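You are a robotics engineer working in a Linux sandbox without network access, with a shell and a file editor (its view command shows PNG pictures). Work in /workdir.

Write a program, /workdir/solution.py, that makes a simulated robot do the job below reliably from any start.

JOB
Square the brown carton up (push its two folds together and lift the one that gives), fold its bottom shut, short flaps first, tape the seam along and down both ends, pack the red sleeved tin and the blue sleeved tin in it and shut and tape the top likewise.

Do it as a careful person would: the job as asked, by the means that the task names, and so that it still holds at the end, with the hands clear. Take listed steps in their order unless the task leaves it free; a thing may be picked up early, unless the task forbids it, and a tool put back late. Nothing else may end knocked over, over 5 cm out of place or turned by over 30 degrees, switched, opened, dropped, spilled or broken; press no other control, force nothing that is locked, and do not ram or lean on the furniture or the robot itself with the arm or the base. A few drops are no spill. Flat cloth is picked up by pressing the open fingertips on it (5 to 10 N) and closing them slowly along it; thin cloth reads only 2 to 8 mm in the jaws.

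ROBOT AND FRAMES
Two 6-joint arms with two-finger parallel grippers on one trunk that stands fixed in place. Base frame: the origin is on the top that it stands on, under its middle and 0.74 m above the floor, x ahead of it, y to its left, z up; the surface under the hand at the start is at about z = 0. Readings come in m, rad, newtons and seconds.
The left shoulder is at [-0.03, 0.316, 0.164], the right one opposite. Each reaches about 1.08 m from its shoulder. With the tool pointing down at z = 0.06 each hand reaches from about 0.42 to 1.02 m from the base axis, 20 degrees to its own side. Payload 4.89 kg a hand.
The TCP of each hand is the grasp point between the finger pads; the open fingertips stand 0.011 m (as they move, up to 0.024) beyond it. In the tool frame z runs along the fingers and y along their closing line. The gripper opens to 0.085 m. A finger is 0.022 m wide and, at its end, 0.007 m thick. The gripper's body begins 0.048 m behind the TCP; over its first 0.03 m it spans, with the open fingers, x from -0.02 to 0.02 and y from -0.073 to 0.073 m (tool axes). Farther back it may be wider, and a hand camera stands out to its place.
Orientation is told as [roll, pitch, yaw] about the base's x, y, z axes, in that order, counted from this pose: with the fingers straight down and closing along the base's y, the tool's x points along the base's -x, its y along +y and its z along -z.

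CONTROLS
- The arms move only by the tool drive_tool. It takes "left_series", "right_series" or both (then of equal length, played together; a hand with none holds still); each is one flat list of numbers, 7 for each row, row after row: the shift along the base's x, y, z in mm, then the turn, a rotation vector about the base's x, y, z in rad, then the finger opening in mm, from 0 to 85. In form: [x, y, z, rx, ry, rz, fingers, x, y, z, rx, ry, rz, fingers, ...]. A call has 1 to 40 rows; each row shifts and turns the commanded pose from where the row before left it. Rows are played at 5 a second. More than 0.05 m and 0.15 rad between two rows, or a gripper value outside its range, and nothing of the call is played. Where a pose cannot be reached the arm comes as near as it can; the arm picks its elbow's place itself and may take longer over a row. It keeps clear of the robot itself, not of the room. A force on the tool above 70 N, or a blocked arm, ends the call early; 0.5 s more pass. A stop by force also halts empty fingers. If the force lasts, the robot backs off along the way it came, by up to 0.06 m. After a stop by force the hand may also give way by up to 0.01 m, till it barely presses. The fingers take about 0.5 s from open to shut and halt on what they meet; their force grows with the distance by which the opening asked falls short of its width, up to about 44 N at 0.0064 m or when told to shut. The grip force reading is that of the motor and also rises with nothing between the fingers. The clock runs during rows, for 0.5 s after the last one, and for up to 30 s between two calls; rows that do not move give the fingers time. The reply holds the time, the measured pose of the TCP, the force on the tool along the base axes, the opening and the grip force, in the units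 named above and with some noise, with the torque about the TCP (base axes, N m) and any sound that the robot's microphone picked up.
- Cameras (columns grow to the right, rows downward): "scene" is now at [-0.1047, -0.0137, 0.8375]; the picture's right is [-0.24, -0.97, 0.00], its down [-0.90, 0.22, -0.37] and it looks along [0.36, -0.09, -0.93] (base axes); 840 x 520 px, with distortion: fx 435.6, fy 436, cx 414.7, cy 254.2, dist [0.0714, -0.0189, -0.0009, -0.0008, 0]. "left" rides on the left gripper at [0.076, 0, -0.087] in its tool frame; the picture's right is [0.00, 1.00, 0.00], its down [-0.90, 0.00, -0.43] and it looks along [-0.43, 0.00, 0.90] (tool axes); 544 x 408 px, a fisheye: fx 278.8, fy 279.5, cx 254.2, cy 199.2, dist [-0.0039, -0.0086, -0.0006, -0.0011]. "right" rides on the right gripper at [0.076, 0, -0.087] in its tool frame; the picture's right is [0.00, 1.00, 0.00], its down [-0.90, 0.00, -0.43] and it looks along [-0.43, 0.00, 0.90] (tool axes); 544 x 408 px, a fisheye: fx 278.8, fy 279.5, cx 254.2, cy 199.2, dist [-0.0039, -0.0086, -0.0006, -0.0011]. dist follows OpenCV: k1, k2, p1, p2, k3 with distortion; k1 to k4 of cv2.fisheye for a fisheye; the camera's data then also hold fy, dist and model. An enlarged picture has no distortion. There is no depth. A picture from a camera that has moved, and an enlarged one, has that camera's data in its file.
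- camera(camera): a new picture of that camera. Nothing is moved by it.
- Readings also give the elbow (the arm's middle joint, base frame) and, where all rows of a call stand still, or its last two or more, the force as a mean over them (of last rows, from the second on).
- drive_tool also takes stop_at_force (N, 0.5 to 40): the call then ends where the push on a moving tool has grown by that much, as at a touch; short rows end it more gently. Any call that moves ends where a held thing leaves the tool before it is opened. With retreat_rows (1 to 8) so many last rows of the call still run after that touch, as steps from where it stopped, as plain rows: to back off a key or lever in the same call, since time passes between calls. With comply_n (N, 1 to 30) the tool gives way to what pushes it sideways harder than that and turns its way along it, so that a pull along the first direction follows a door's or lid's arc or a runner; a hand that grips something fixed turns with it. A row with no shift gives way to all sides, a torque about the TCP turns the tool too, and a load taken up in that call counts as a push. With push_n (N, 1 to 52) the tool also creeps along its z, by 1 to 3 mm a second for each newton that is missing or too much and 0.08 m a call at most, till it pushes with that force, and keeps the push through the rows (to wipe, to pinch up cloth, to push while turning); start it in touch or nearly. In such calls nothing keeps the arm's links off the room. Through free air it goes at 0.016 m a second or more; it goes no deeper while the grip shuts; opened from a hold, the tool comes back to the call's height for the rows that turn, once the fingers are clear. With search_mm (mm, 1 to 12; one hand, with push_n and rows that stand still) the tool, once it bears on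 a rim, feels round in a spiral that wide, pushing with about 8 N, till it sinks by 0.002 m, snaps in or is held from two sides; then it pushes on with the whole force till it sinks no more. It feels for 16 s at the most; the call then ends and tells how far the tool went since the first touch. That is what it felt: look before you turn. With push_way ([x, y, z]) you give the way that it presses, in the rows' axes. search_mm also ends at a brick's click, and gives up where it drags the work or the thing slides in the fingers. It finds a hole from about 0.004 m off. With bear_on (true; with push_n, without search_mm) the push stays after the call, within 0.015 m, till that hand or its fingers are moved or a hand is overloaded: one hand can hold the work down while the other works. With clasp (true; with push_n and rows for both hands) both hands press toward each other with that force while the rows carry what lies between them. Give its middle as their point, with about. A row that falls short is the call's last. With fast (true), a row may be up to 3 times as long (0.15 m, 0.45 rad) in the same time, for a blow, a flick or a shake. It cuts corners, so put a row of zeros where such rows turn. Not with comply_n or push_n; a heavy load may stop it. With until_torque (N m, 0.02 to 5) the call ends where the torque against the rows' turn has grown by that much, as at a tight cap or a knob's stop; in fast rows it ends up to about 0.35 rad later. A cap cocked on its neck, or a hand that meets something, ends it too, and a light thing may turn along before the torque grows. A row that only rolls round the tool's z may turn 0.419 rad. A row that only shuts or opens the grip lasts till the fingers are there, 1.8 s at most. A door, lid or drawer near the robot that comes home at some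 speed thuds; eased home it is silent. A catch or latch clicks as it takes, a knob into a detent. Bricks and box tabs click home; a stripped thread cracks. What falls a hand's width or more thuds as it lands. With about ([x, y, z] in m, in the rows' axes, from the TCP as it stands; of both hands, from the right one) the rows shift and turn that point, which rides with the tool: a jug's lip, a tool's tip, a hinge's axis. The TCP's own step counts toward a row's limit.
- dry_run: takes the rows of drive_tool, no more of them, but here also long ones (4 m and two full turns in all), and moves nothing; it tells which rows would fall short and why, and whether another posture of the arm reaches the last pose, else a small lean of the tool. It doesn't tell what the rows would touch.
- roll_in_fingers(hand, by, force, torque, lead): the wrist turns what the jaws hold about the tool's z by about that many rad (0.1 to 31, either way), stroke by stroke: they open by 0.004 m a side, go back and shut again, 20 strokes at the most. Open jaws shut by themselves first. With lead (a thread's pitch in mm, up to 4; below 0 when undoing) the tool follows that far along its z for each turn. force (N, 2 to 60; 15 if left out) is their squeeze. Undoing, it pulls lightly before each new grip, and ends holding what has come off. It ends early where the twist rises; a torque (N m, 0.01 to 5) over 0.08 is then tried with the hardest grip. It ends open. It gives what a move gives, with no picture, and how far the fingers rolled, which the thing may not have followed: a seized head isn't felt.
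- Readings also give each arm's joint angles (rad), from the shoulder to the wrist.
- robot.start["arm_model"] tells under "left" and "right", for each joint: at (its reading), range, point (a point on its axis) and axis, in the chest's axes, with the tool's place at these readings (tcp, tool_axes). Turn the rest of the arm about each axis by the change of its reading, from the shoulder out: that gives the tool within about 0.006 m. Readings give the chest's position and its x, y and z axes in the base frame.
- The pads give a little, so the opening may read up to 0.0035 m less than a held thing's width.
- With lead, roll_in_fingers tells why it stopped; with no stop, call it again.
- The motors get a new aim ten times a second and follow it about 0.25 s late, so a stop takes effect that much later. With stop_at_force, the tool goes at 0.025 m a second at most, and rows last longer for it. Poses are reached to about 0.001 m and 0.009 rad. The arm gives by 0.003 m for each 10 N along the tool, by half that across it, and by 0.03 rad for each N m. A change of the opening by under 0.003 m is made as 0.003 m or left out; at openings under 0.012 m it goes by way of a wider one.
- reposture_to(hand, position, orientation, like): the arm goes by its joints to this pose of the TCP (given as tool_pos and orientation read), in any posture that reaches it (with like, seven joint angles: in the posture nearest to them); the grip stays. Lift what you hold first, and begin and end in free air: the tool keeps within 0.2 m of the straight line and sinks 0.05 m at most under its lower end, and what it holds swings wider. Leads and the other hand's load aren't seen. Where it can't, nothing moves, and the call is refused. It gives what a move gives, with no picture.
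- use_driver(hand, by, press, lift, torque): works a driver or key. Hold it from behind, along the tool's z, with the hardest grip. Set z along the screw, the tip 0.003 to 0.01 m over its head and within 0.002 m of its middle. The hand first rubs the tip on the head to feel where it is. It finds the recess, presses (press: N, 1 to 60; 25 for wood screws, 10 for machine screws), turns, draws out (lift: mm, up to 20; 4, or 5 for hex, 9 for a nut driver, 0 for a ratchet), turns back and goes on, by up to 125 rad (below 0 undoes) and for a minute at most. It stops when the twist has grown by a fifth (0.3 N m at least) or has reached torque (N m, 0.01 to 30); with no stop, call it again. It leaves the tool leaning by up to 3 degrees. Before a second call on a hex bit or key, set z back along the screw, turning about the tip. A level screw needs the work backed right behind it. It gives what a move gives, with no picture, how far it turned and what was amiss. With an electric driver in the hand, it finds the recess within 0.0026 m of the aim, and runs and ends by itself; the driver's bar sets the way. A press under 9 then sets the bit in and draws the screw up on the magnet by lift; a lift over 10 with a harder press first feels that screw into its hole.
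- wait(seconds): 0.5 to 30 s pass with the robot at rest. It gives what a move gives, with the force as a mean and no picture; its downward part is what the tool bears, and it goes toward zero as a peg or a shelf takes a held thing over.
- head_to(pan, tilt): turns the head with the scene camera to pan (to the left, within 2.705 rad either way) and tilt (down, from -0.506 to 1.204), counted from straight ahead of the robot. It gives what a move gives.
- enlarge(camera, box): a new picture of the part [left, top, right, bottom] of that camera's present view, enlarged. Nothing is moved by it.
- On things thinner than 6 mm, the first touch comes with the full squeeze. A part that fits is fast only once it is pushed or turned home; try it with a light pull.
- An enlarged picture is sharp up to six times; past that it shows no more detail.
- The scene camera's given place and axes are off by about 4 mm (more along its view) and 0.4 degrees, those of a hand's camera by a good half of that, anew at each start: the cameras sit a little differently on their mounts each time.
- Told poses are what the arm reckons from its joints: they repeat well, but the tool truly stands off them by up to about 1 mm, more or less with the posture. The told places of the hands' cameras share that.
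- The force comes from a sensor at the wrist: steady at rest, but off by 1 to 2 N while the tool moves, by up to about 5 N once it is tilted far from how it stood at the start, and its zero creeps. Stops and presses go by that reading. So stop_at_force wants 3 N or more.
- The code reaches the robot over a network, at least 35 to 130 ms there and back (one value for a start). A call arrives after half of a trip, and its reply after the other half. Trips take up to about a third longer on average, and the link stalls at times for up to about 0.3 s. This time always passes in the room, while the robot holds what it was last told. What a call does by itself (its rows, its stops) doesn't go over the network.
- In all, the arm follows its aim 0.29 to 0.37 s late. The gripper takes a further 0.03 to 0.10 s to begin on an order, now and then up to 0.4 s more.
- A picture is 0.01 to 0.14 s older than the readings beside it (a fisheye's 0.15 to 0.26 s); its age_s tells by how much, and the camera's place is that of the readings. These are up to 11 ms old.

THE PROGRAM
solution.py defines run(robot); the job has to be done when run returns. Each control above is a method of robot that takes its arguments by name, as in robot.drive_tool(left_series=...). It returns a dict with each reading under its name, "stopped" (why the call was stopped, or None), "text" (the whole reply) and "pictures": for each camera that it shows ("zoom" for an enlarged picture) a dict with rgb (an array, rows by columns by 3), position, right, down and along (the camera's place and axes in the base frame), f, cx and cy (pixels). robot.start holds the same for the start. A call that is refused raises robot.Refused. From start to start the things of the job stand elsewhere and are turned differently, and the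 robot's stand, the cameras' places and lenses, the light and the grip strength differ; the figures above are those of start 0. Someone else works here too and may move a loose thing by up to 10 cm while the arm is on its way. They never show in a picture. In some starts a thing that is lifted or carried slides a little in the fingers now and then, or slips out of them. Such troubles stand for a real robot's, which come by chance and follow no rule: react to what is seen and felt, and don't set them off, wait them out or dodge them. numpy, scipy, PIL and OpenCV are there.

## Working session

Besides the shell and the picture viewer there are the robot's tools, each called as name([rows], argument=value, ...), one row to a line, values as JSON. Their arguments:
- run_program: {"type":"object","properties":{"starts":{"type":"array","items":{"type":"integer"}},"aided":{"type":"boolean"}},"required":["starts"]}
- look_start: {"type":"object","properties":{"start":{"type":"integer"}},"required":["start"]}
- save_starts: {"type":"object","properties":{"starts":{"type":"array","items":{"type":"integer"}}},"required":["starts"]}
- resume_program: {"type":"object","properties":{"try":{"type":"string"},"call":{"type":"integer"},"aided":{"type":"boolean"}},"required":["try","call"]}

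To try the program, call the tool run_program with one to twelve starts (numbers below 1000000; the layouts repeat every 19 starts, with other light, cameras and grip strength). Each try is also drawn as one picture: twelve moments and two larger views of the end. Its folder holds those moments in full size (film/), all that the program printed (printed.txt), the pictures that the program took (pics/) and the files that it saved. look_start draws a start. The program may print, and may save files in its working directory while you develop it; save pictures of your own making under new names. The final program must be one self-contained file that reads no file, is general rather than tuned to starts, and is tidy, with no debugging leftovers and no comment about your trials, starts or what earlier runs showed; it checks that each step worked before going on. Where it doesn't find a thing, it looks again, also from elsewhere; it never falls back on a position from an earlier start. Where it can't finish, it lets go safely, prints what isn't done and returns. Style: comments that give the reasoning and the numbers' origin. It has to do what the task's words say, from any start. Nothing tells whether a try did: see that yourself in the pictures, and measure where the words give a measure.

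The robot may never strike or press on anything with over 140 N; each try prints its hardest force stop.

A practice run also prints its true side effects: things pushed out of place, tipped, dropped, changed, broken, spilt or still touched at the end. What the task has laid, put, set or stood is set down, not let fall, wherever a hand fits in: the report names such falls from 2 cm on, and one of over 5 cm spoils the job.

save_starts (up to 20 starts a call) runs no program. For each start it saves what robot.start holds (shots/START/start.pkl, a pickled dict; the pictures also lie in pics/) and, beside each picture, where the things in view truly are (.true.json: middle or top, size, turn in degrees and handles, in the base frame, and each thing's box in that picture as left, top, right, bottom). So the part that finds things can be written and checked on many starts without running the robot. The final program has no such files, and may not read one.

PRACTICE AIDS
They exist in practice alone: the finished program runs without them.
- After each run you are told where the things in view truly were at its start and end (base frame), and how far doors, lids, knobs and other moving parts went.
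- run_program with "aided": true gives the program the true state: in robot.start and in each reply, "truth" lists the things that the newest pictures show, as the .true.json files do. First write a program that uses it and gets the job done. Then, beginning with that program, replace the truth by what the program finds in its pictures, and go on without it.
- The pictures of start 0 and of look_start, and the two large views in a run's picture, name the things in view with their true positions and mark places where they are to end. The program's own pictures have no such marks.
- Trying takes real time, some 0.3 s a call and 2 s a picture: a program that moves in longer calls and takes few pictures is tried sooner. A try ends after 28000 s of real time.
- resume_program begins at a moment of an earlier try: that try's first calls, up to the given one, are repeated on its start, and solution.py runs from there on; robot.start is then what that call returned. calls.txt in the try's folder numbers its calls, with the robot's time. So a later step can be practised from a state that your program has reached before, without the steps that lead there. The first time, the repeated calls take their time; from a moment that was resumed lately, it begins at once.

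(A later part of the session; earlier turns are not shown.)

View /workdir/v/m0.png

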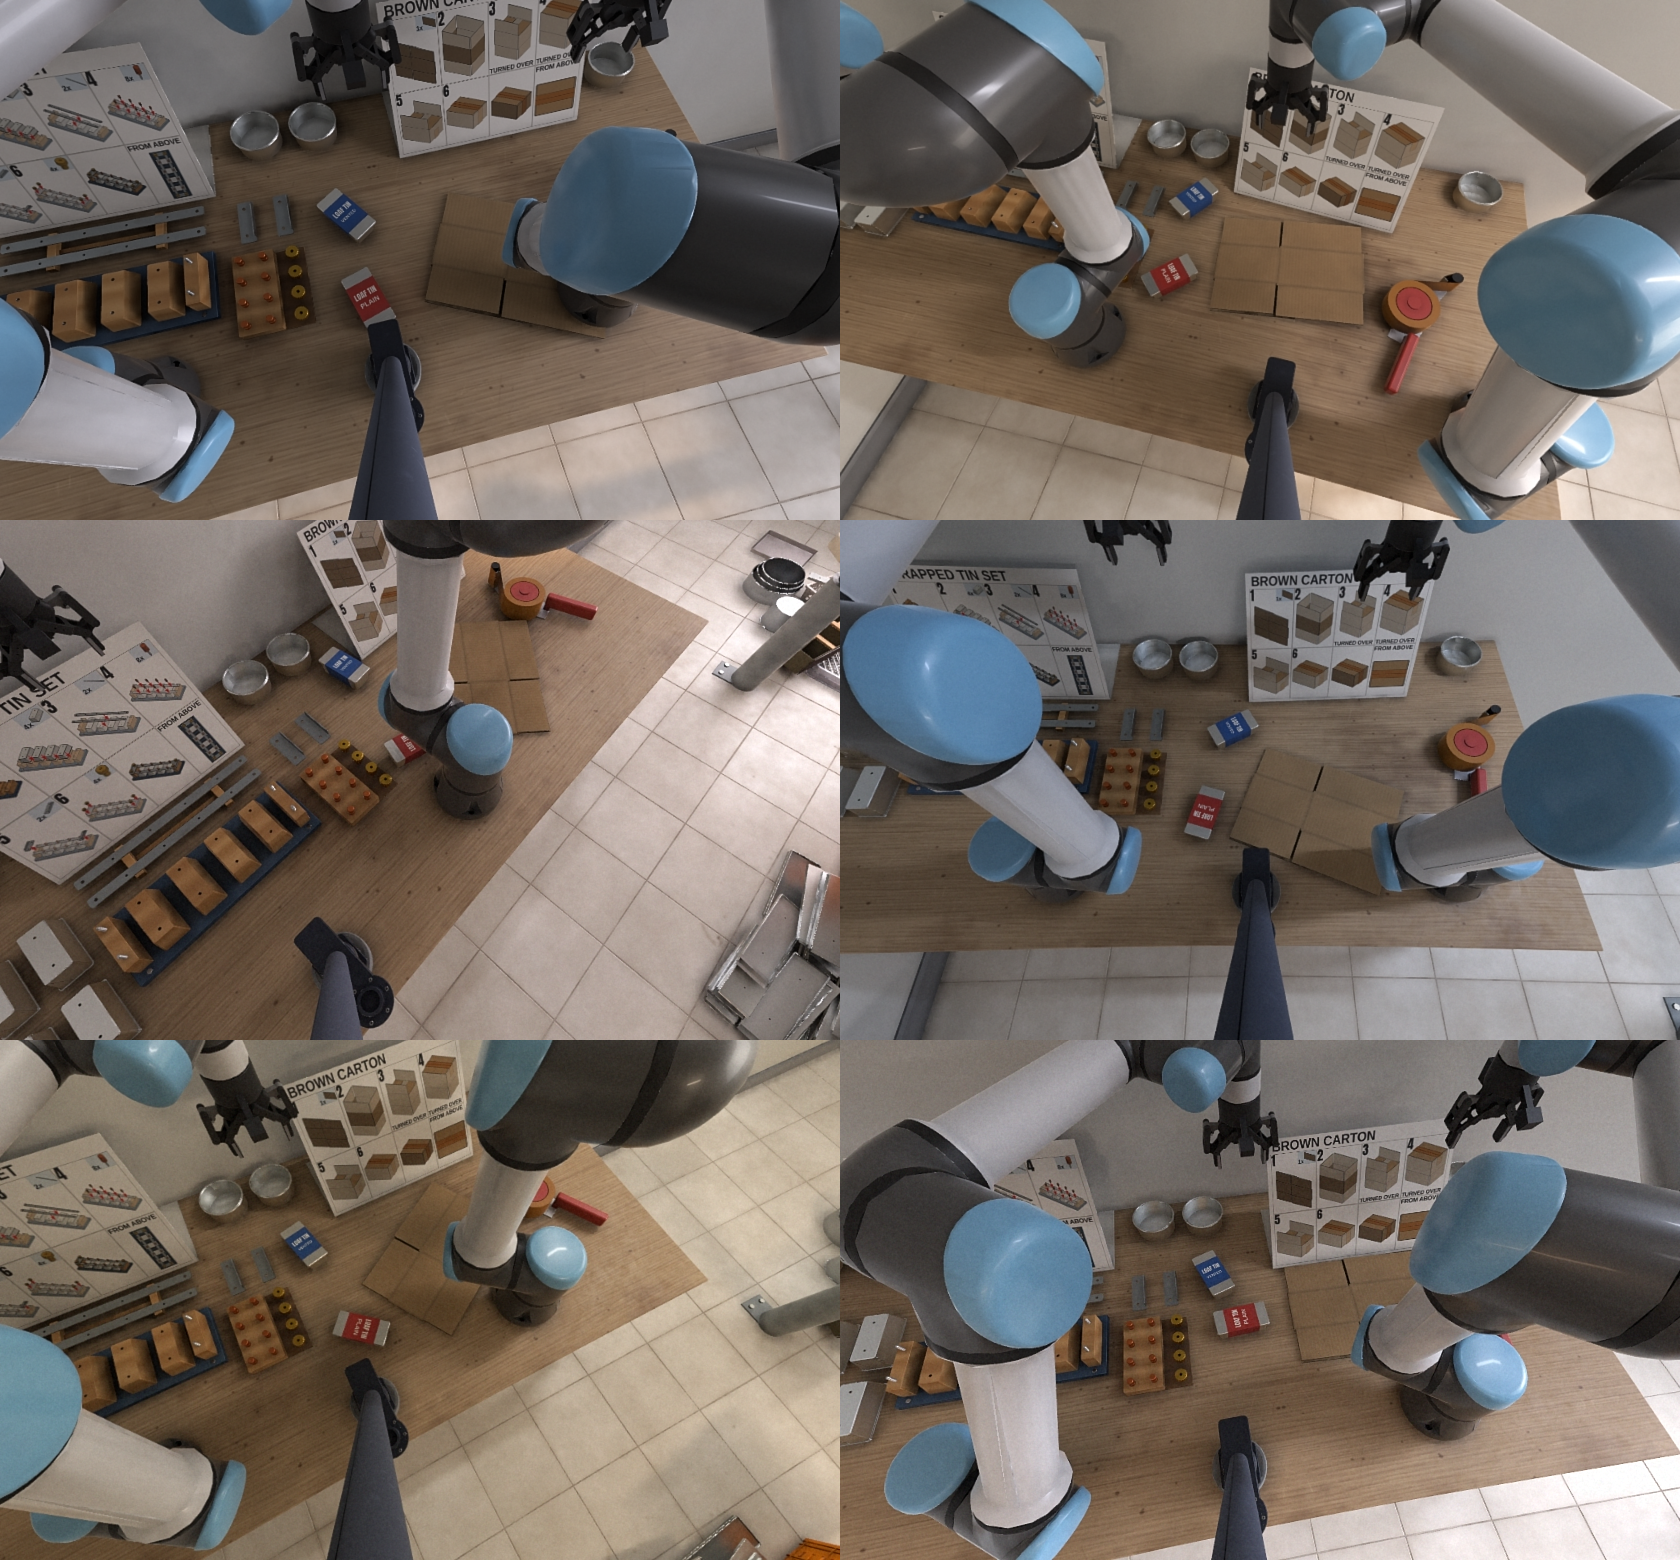

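View /workdir/v/m1.png

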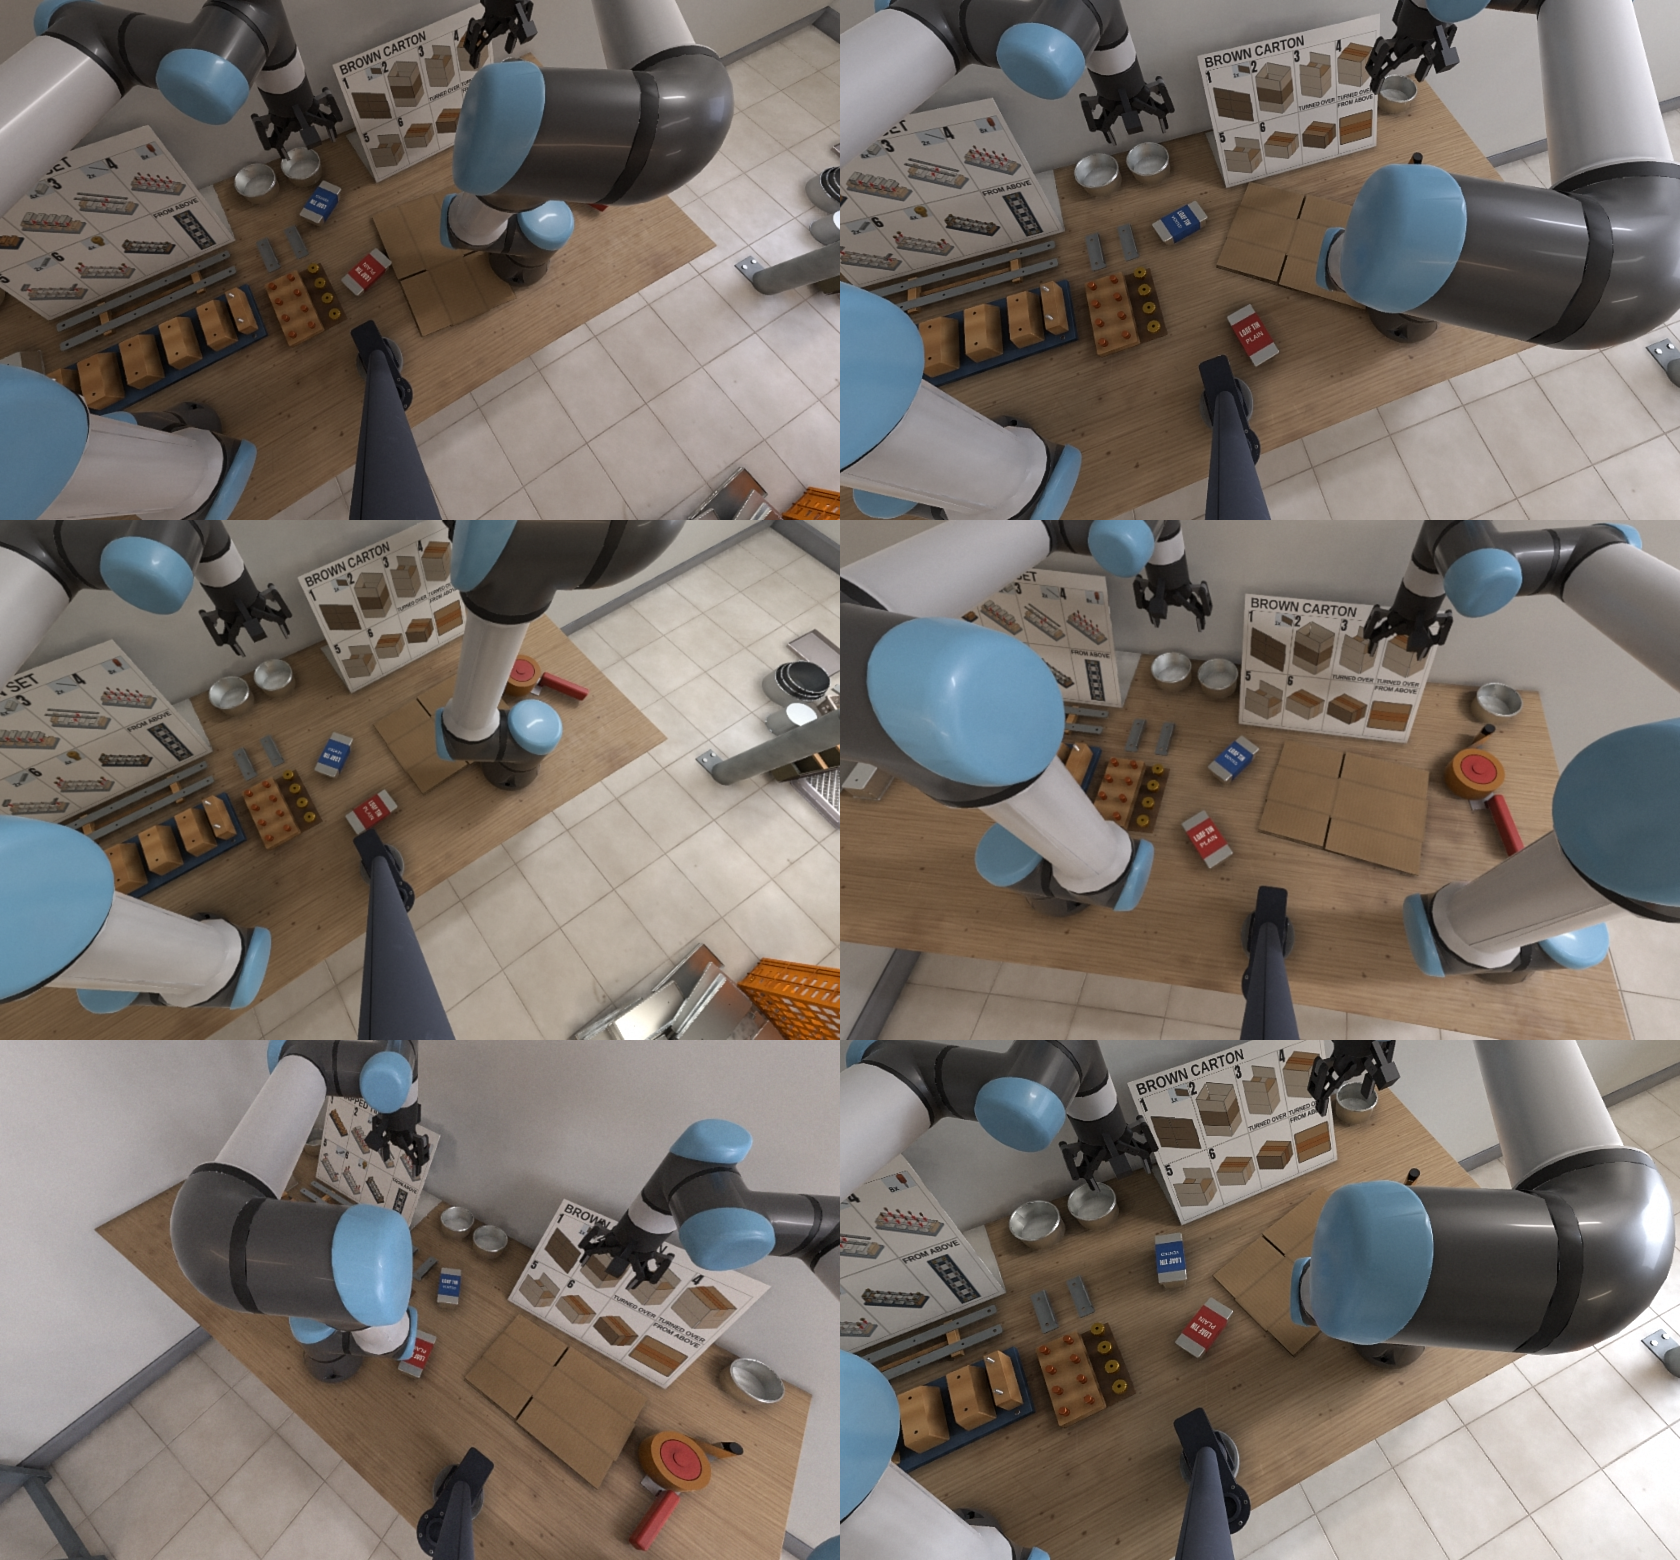

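View /workdir/v/m2.png

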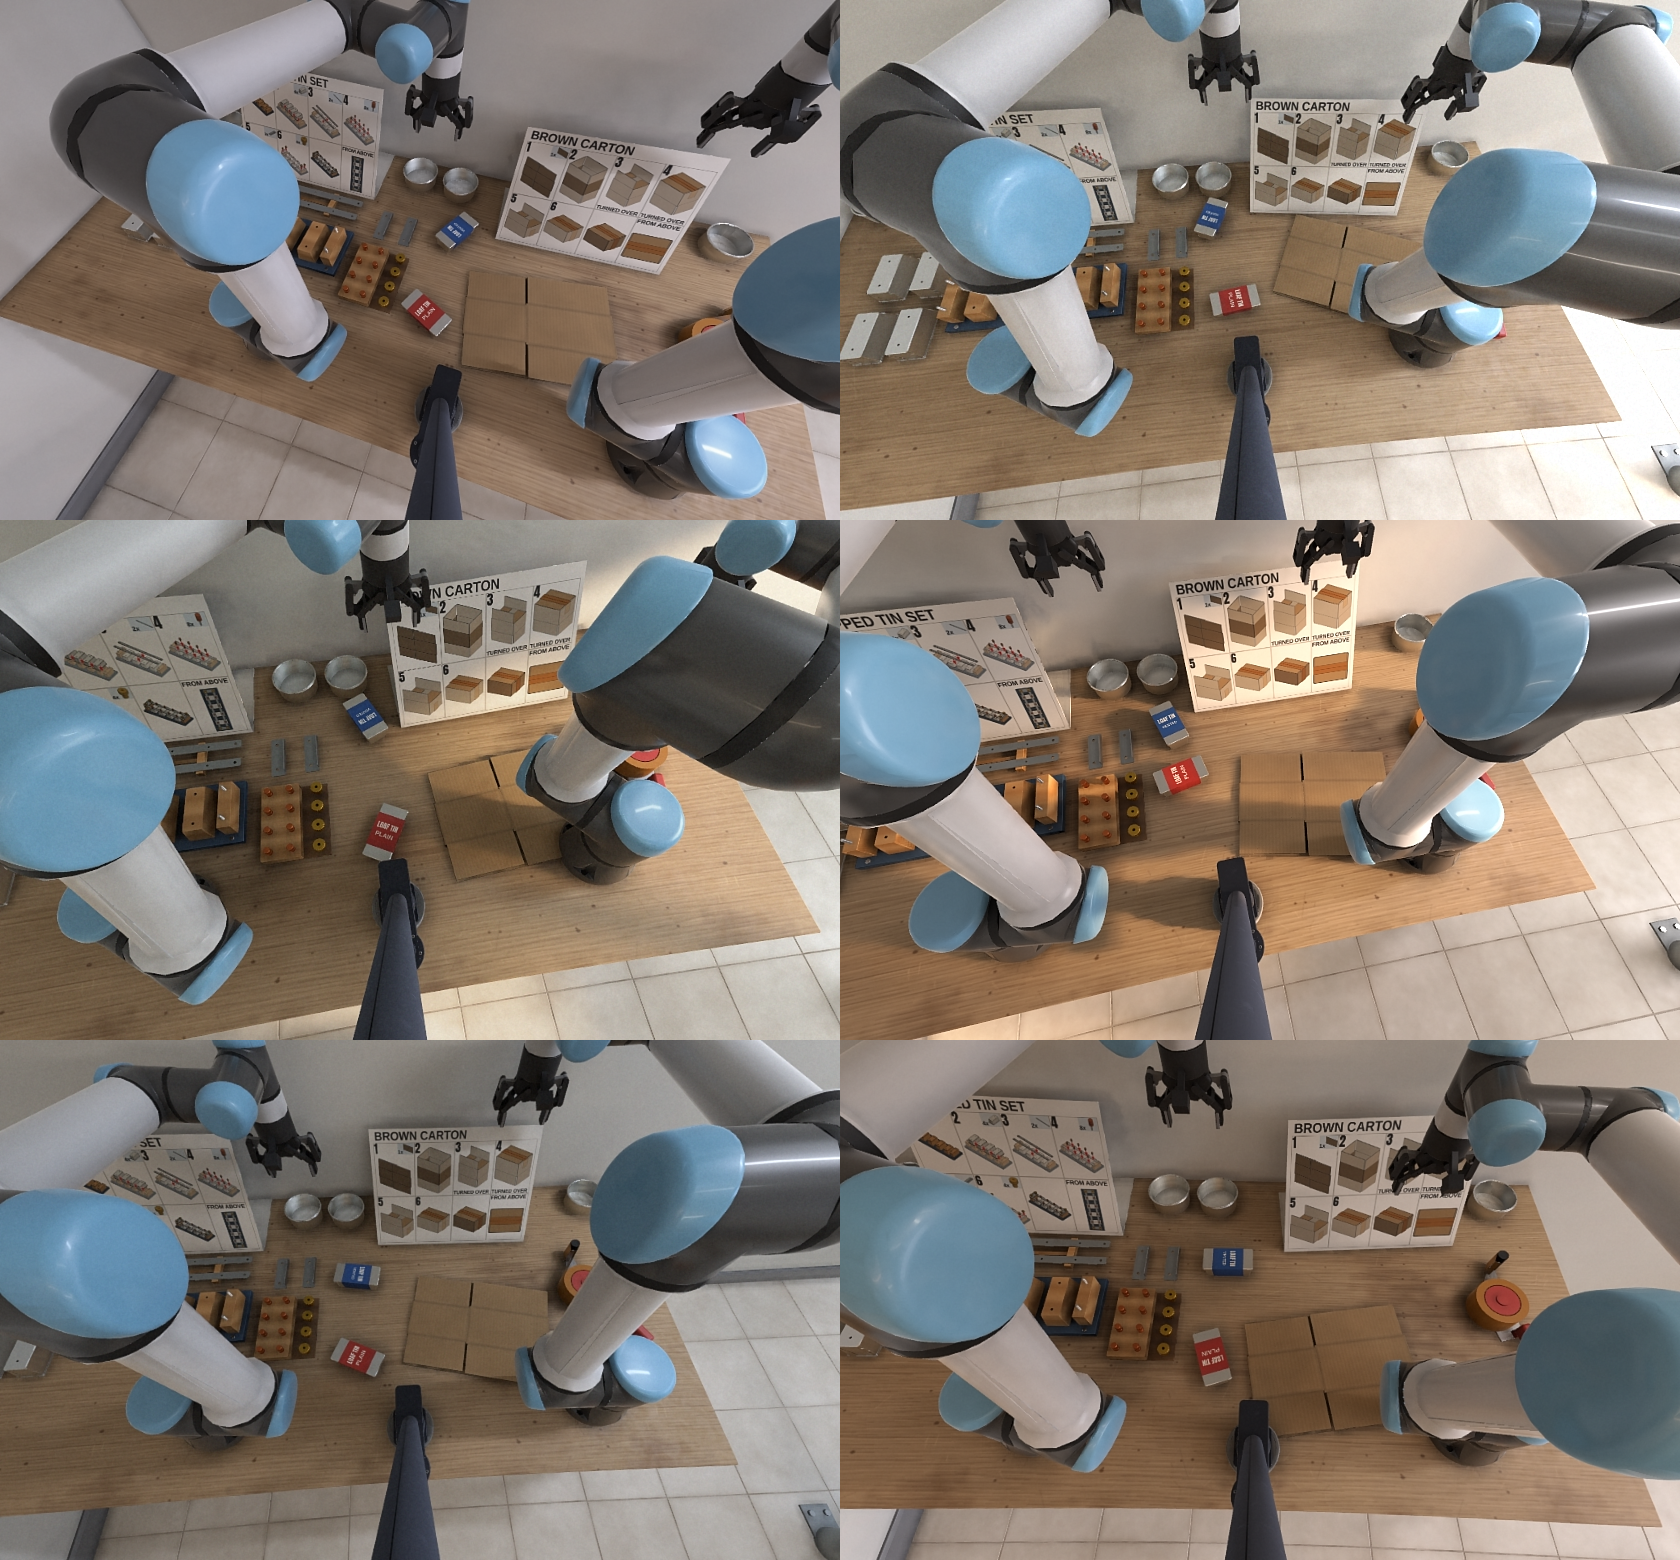

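```bash
cd /workdir; cat > solution.py <<'E'
import numpy as np, cv2, json
def run(robot):
    print([a for a in dir(robot) if not a.startswith('_')])
    for t in robot.start['truth']: print(t)
    r=robot.enlarge(camera='scene',box=[390,60,610,240]); print(r['text']); print({k:v for k,v in r['pictures']['zoom'].items() if k!='rgb'}, r['pictures']['zoom']['rgb'].shape)
    r=robot.enlarge(camera='scene',box=[520,260,660,400])
    r=robot.enlarge(camera='scene',box=[360,205,540,335])
    r=robot.drive_tool(right_series=[0,-40,20,0,0,0,85]*5)
    print(r['text']); print(r.keys()); print(r['pictures'].keys())
    r=robot.drive_tool(right_series=[0,-40,0,0,0,0,85]*5)
    r=robot.enlarge(camera='scene',box=[390,60,610,240])
    r=robot.enlarge(camera='scene',box=[400,100,500,210])
    r=robot.enlarge(camera='scene',box=[480,100,600,230])
    r=robot.drive_tool(right_series=[-25,0,-20,0,0,0,85]*6)
    r=robot.camera(camera='right')
    r=robot.dry_run(right_series=[-200,0,-200,0,0,0,85]); print(r)
E
```

```text
(no output)
```

run_program(starts=[1], aided=true)

```text
start 1: the program ran to its end; ended at 6 s after 11 calls; force stops 0; side effects: none; picture: runs/002_start1/film.png
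truly, at the start (base frame, m): brown carton middle [0.305, 0.1, 0.002], turned -83.0 degrees; red sleeved tin middle [0.218, 0.287, 0.021], turned -137.0 degrees; brown carton inside top [0.261, 0.095, 0.079], turned -83.0 degrees; blue sleeved tin middle [0.439, 0.297, 0.021], turned -126.0 degrees; leaflet middle [0.578, -0.007, 0.133], turned -95.0 degrees; flat strap middle [0.418, 0.75, 0.015], turned -90.0 degrees; flat strap middle [0.466, 0.75, 0.015], turned -90.0 degrees; brown carton left top flap middle [0.386, 0.135, 0.008], turned to 0.0 degrees (shut 90.0, open 0.0); brown carton front top flap middle [0.393, 0.111, 0.002], turned to 0.0 degrees (shut 90.0, open 0.0); brown carton back top flap middle [0.411, -0.038, 0.011], turned to 0.0 degrees (shut 90.0, open 0.0); leaflet middle [0.597, 0.75, 0.133], turned -90.0 degrees; brown carton left wall middle [0.302, 0.125, 0.008], turned to 2.0 degrees (shut 90.0, open 0.0); brown carton back wall middle [0.323, -0.049, 0.011], turned to 178.0 degrees (shut 90.0, open 0.0); tack pin middle [0.324, 0.495, 0.025], turned -90.0 degrees; tack pin middle [0.281, 0.495, 0.025], turned -90.0 degrees; tack pin middle [0.238, 0.495, 0.025], turned -90.0 degrees
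truly, at the end (base frame, m): brown carton middle [0.305, 0.1, 0.002], turned -83.0 degrees; red sleeved tin middle [0.218, 0.287, 0.021], turned -137.0 degrees; brown carton inside top [0.261, 0.095, 0.079], turned -83.0 degrees; blue sleeved tin middle [0.439, 0.297, 0.021], turned -126.0 degrees; red tape gun middle [0.229, -0.25, 0.029], turned -18.0 degrees; flat strap middle [0.418, 0.75, 0.015], turned -90.0 degrees; flat strap middle [0.466, 0.75, 0.015], turned -90.0 degrees; leaflet middle [0.597, 0.75, 0.133], turned -90.0 degrees; brown carton right wall middle [0.326, -0.074, 0.004], turned to 2.0 degrees (shut 90.0, open 0.0); brown carton right bottom flap middle [0.242, -0.084, 0.004], turned to -0.0 degrees (shut 90.0, open 0.0); tack pin middle [0.324, 0.495, 0.025], turned -90.0 degrees; tack pin middle [0.281, 0.495, 0.025], turned -90.0 degrees; tack pin middle [0.238, 0.495, 0.025], turned -90.0 degrees; brown carton back wall middle [0.323, -0.049, 0.011], turned to 178.0 degrees (shut 90.0, open 0.0); brown carton back bottom flap middle [0.235, -0.06, 0.011], turned to 0.0 degrees (shut 90.0, open 0.0); brown carton right top flap middle [0.411, -0.063, 0.004], turned to -0.0 degrees (shut 90.0, open 0.0)
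truly, parts that move: brown carton left top flap turns from 90 (shut) to 0 (open) degrees: 0 at the start, 0 to 0 on the way, 0 at the end; brown carton front top flap turns from 90 (shut) to 0 (open) degrees: 0 at the start, 0 to 0 on the way, 0 at the end; brown carton back top flap turns from 90 (shut) to 0 (open) degrees: 0 at the start, 0 to 0 on the way, 0 at the end; brown carton left wall turns from 90 (shut) to 0 (open) degrees: 2 at the start, 2 to 2 on the way, 2 at the end; brown carton back wall turns from 90 (shut) to 0 (open) degrees: 178 at the start, 178 to 178 on the way, 178 at the end; brown carton back bottom flap turns from 90 (shut) to 0 (open) degrees: 0 at the start, 0 to 0 on the way, 0 at the end; brown carton right wall turns from 90 (shut) to 0 (open) degrees: 2 at the start, 2 to 2 on the way, 2 at the end; brown carton right bottom flap turns from 90 (shut) to 0 (open) degrees: -0 at the start, -0 to -0 on the way, -0 at the end
{'name': 'red sleeved tin', 'centre': [0.218, 0.287, 0.021], 'size': [0.057, 0.117, 0.042], 'yaw': -137.0, 'tilt': 0, 'foot_top_z': [0.0, 0.042]}, {'name': 'brown carton inside', 'top': [0.261, 0.095, 0.079], 'size': [0.188, 0.138], 'yaw': -83.0}, {'name': 'blue sleeved tin', 'centre': [0.439, 0.297, 0.021], 'size': [0.057, 0.117, 0.042], 'yaw': -126.0, 'tilt': 0, 'foot_top_z': [0.0, 0.042]}, {'name': 'red tape gun', 'centre': [0.229, -0.25, 0.029], 'size': [0.307, 0.125, 0.058], 'yaw': -18.0, 'tilt': 0, 'foot_top_z': [0.0, 0.058], 'handles': [[0.134, -0.238, 0.029]]}, {'name': 'flat strap', 'centre': [0.418, 0.75, 0.015], 'size': [0.378, 0.02, 0.002], 'yaw': -90.0, 'tilt': 0, 'foot_top_z': [0.014, 0.017]}, {'name': 'flat strap', 'centre': [0.466, 0.75, 0.015], 'size': [0.378, 0.02, 0.002], 'yaw': -90.0, 'tilt': 0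, 'foot_top_z': [0.014, 0.017]}, {'name': 'leaflet', 'centre': [0.597, 0.75, 0.133], 'size': [0.42, 0.193, 0.265], 'yaw': -90.0, 'tilt': 0, 'foot_top_z': [0.0, 0.265]}, {'name': 'brown carton right wall', 'centre': [0.326, -0.074, 0.004], 'moves': 'turns', 'axis': [-0.99, -0.12, 0.0], 'pivot': [0.317, 0.001, 0.004], 'now': 2.0, 'shut_open': [90.0, 0.0]}, {'name': 'brown carton right bottom flap', 'centre': [0.242, -0.084, 0.004], 'handles': [[0.21, -0.064, 0.004]], 'moves': 'turns', 'axis': [-0.12, 0.99, -0.03], 'pivot': [0.28, -0.079, 0.004], 'now': -0.0, 'shut_open': [90.0, 0.0]}, {'name': 'tack pin', 'centre': [0.324, 0.495, 0.025], 'size': [0.014, 0.014, 0.04], 'yaw': -90.0, 'tilt': 0, 'foot_top_z': [0.005, 0.045]}, {'name': 'tack pin', 'centre': [0.281, 0.495, 0.025], 'size': [0.014, 0.014, 0.04], 'yaw': -90.0, 'tilt': 0, 'foot_top_z': [0.005, 0.045]}, {'name': 'tack pin', 'centre': [0.238, 0.495, 0.025], 'size': [0.014, 0.014, 0.04], 'yaw': -90.0, 'tilt': 0, 'foot_top_z': [0.005, 0.045]}, {'name': 'brown carton back wall', 'centre': [0.323, -0.049, 0.011], 'moves': 'turns', 'axis': [-0.99, -0.12, 0.0], 'pivot': [0.335, -0.148, 0.009], 'now': 178.0, 'shut_open': [90.0, 0.0]}, {'name': 'brown carton back bottom flap', 'centre': [0.235, -0.06, 0.011], 'handles': [[0.21, -0.095, 0.011]], 'moves': 'turns', 'axis': [0.12, -0.99, 0.0], 'pivot': [0.273, -0.055, 0.011], 'now': 0.0, 'shut_open': [90.0, 0.0]}, {'name': 'brown carton right top flap', 'centre': [0.411, -0.063, 0.004], 'handles': [[0.44, -0.06, 0.004]], 'moves': 'turns', 'axis': [0.12, -0.99, 0.03], 'pivot': [0.373, -0.068, 0.004], 'now': -0.0, 'shut_open': [90.0, 0.0]}], 'pictures': {}}
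```

```bash
cd /workdir; ls -R runs/002_start1 | head -60; cat runs/002_start1/calls.txt | cut -c1-200; cut -c1-330 runs/002_start1/printed.txt | grep -v "^{'name" | head -90
```

```text
runs/002_start1:
calls.txt
film
film.png
pics
printed.txt
solution.py

runs/002_start1/film:
00_0s.png
01_0s.png
02_0s.png
03_6s.png
04_6s.png
05_6s.png
06_6s.png
07_6s.png
08_6s.png
09_6s.png
10_6s.png
11_6s.png

runs/002_start1/pics:
000_left.json
000_left.png
000_right.json
000_right.png
000_scene.json
000_scene.png
001_zoom.json
001_zoom.png
002_zoom.json
002_zoom.png
003_zoom.json
003_zoom.png
006_zoom.json
006_zoom.png
007_zoom.json
007_zoom.png
008_zoom.json
008_zoom.png
011_right.json
011_right.png
1 0.1 s enlarge
2 0.2 s enlarge
3 0.3 s enlarge
4 2.1 s drive_tool
5 3.8 s drive_tool
6 3.9 s enlarge
7 4.0 s enlarge
8 4.1 s enlarge
9 6.1 s drive_tool
10 6.2 s camera
11 6.3 s dry_run
['Refused', 'start']
2.94 times; it has an f, cx and cy of its own
{'position': array([-0.0969,  0.0146,  0.844 ]), 'right': array([ 0.226 , -0.9741,  0.    ]), 'down': array([-0.8614, -0.1998, -0.4669]), 'along': array([ 0.4548,  0.1055, -0.8843]), 'f': 1141.8, 'cx': 173.7, 'cy': 560.1, 'age_s': 0.045} (519, 840, 3)
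time: 2.1
left_tool_pos: [0.3089, 0.7813, 0.2589]
left_orientation: [-0.002, 0.0, 0.0]
left_wrist_force: [-0.3, 0.1, -0.1]
left_wrist_torque: [0.0, -0.03, 0.0]
left_grip_width: 0.0851
left_grip_force: 0.0
left_joint angles: [-1.278, -0.154, 0.0, 1.937, 1.782, 1.571, -1.278]
left_elbow: [0.0481, 0.3559, 0.5841]
right_tool_pos: [0.4658, -0.1147, 0.3948]
right_orientation: [0.003, 0.0, 0.0]
right_wrist_force: [0.2, 0.1, -0.5]
right_wrist_torque: [-0.04, 0.04, -0.02]
right_grip_width: 0.0851
right_grip_force: 0.0
right_joint angles: [0.377, 0.002, 0.0, 1.447, 1.449, 1.567, 0.377]
right_elbow: [0.0581, -0.4131, 0.5891]
right joints allow a turn about the tool's z of: [2.618, -3.316]
chest position: [-0.0, -0.0002, 0.1639]
chest axes: [[1.0, -0.0001, 0.0], [0.0001, 1.0, 0.0], [0.0, 0.0, 1.0]]
head pan, tilt: [0.229, 1.086]
dict_keys(['stopped', 'text', 'time', 'left_tool_pos', 'left_orientation', 'left_wrist_force', 'left_wrist_torque', 'left_grip_width', 'left_grip_force', 'left_joint angles', 'left_elbow', 'right_tool_pos', 'right_orientation', 'right_wrist_force', 'right_wrist_torque', 'right_grip_width', 'right_grip_force', 'right_joint angles
dict_keys([])
{'stopped': None, 'text': "right hand would fall short: row 1 (row 1: the arm would meet the robot's body; short by 0.119 m and 0.0 rad; no clear posture reaches the last pose from here)", 'right hand would fall short': "row 1 (row 1: the arm would meet the robot's body; short by 0.119 m and 0.0 rad; no clear posture reaches the
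```

```bash
cd /workdir/runs/002_start1/pics; python3 -c "
import cv2,numpy as np
ims=[cv2.resize(cv2.imread(f),None,fx=1,fy=1) for f in ['006_zoom.png','002_zoom.png','003_zoom.png','011_right.png']]
H=max(i.shape[0] for i in ims);W=max(i.shape[1] for i in ims)
ims=[cv2.copyMakeBorder(i,0,H-i.shape[0],0,W-i.shape[1],0) for i in ims]
cv2.imwrite('/workdir/v/a.png',np.vstack([np.hstack(ims[:2]),np.hstack(ims[2:])]))"
```

```text
(no output)
```

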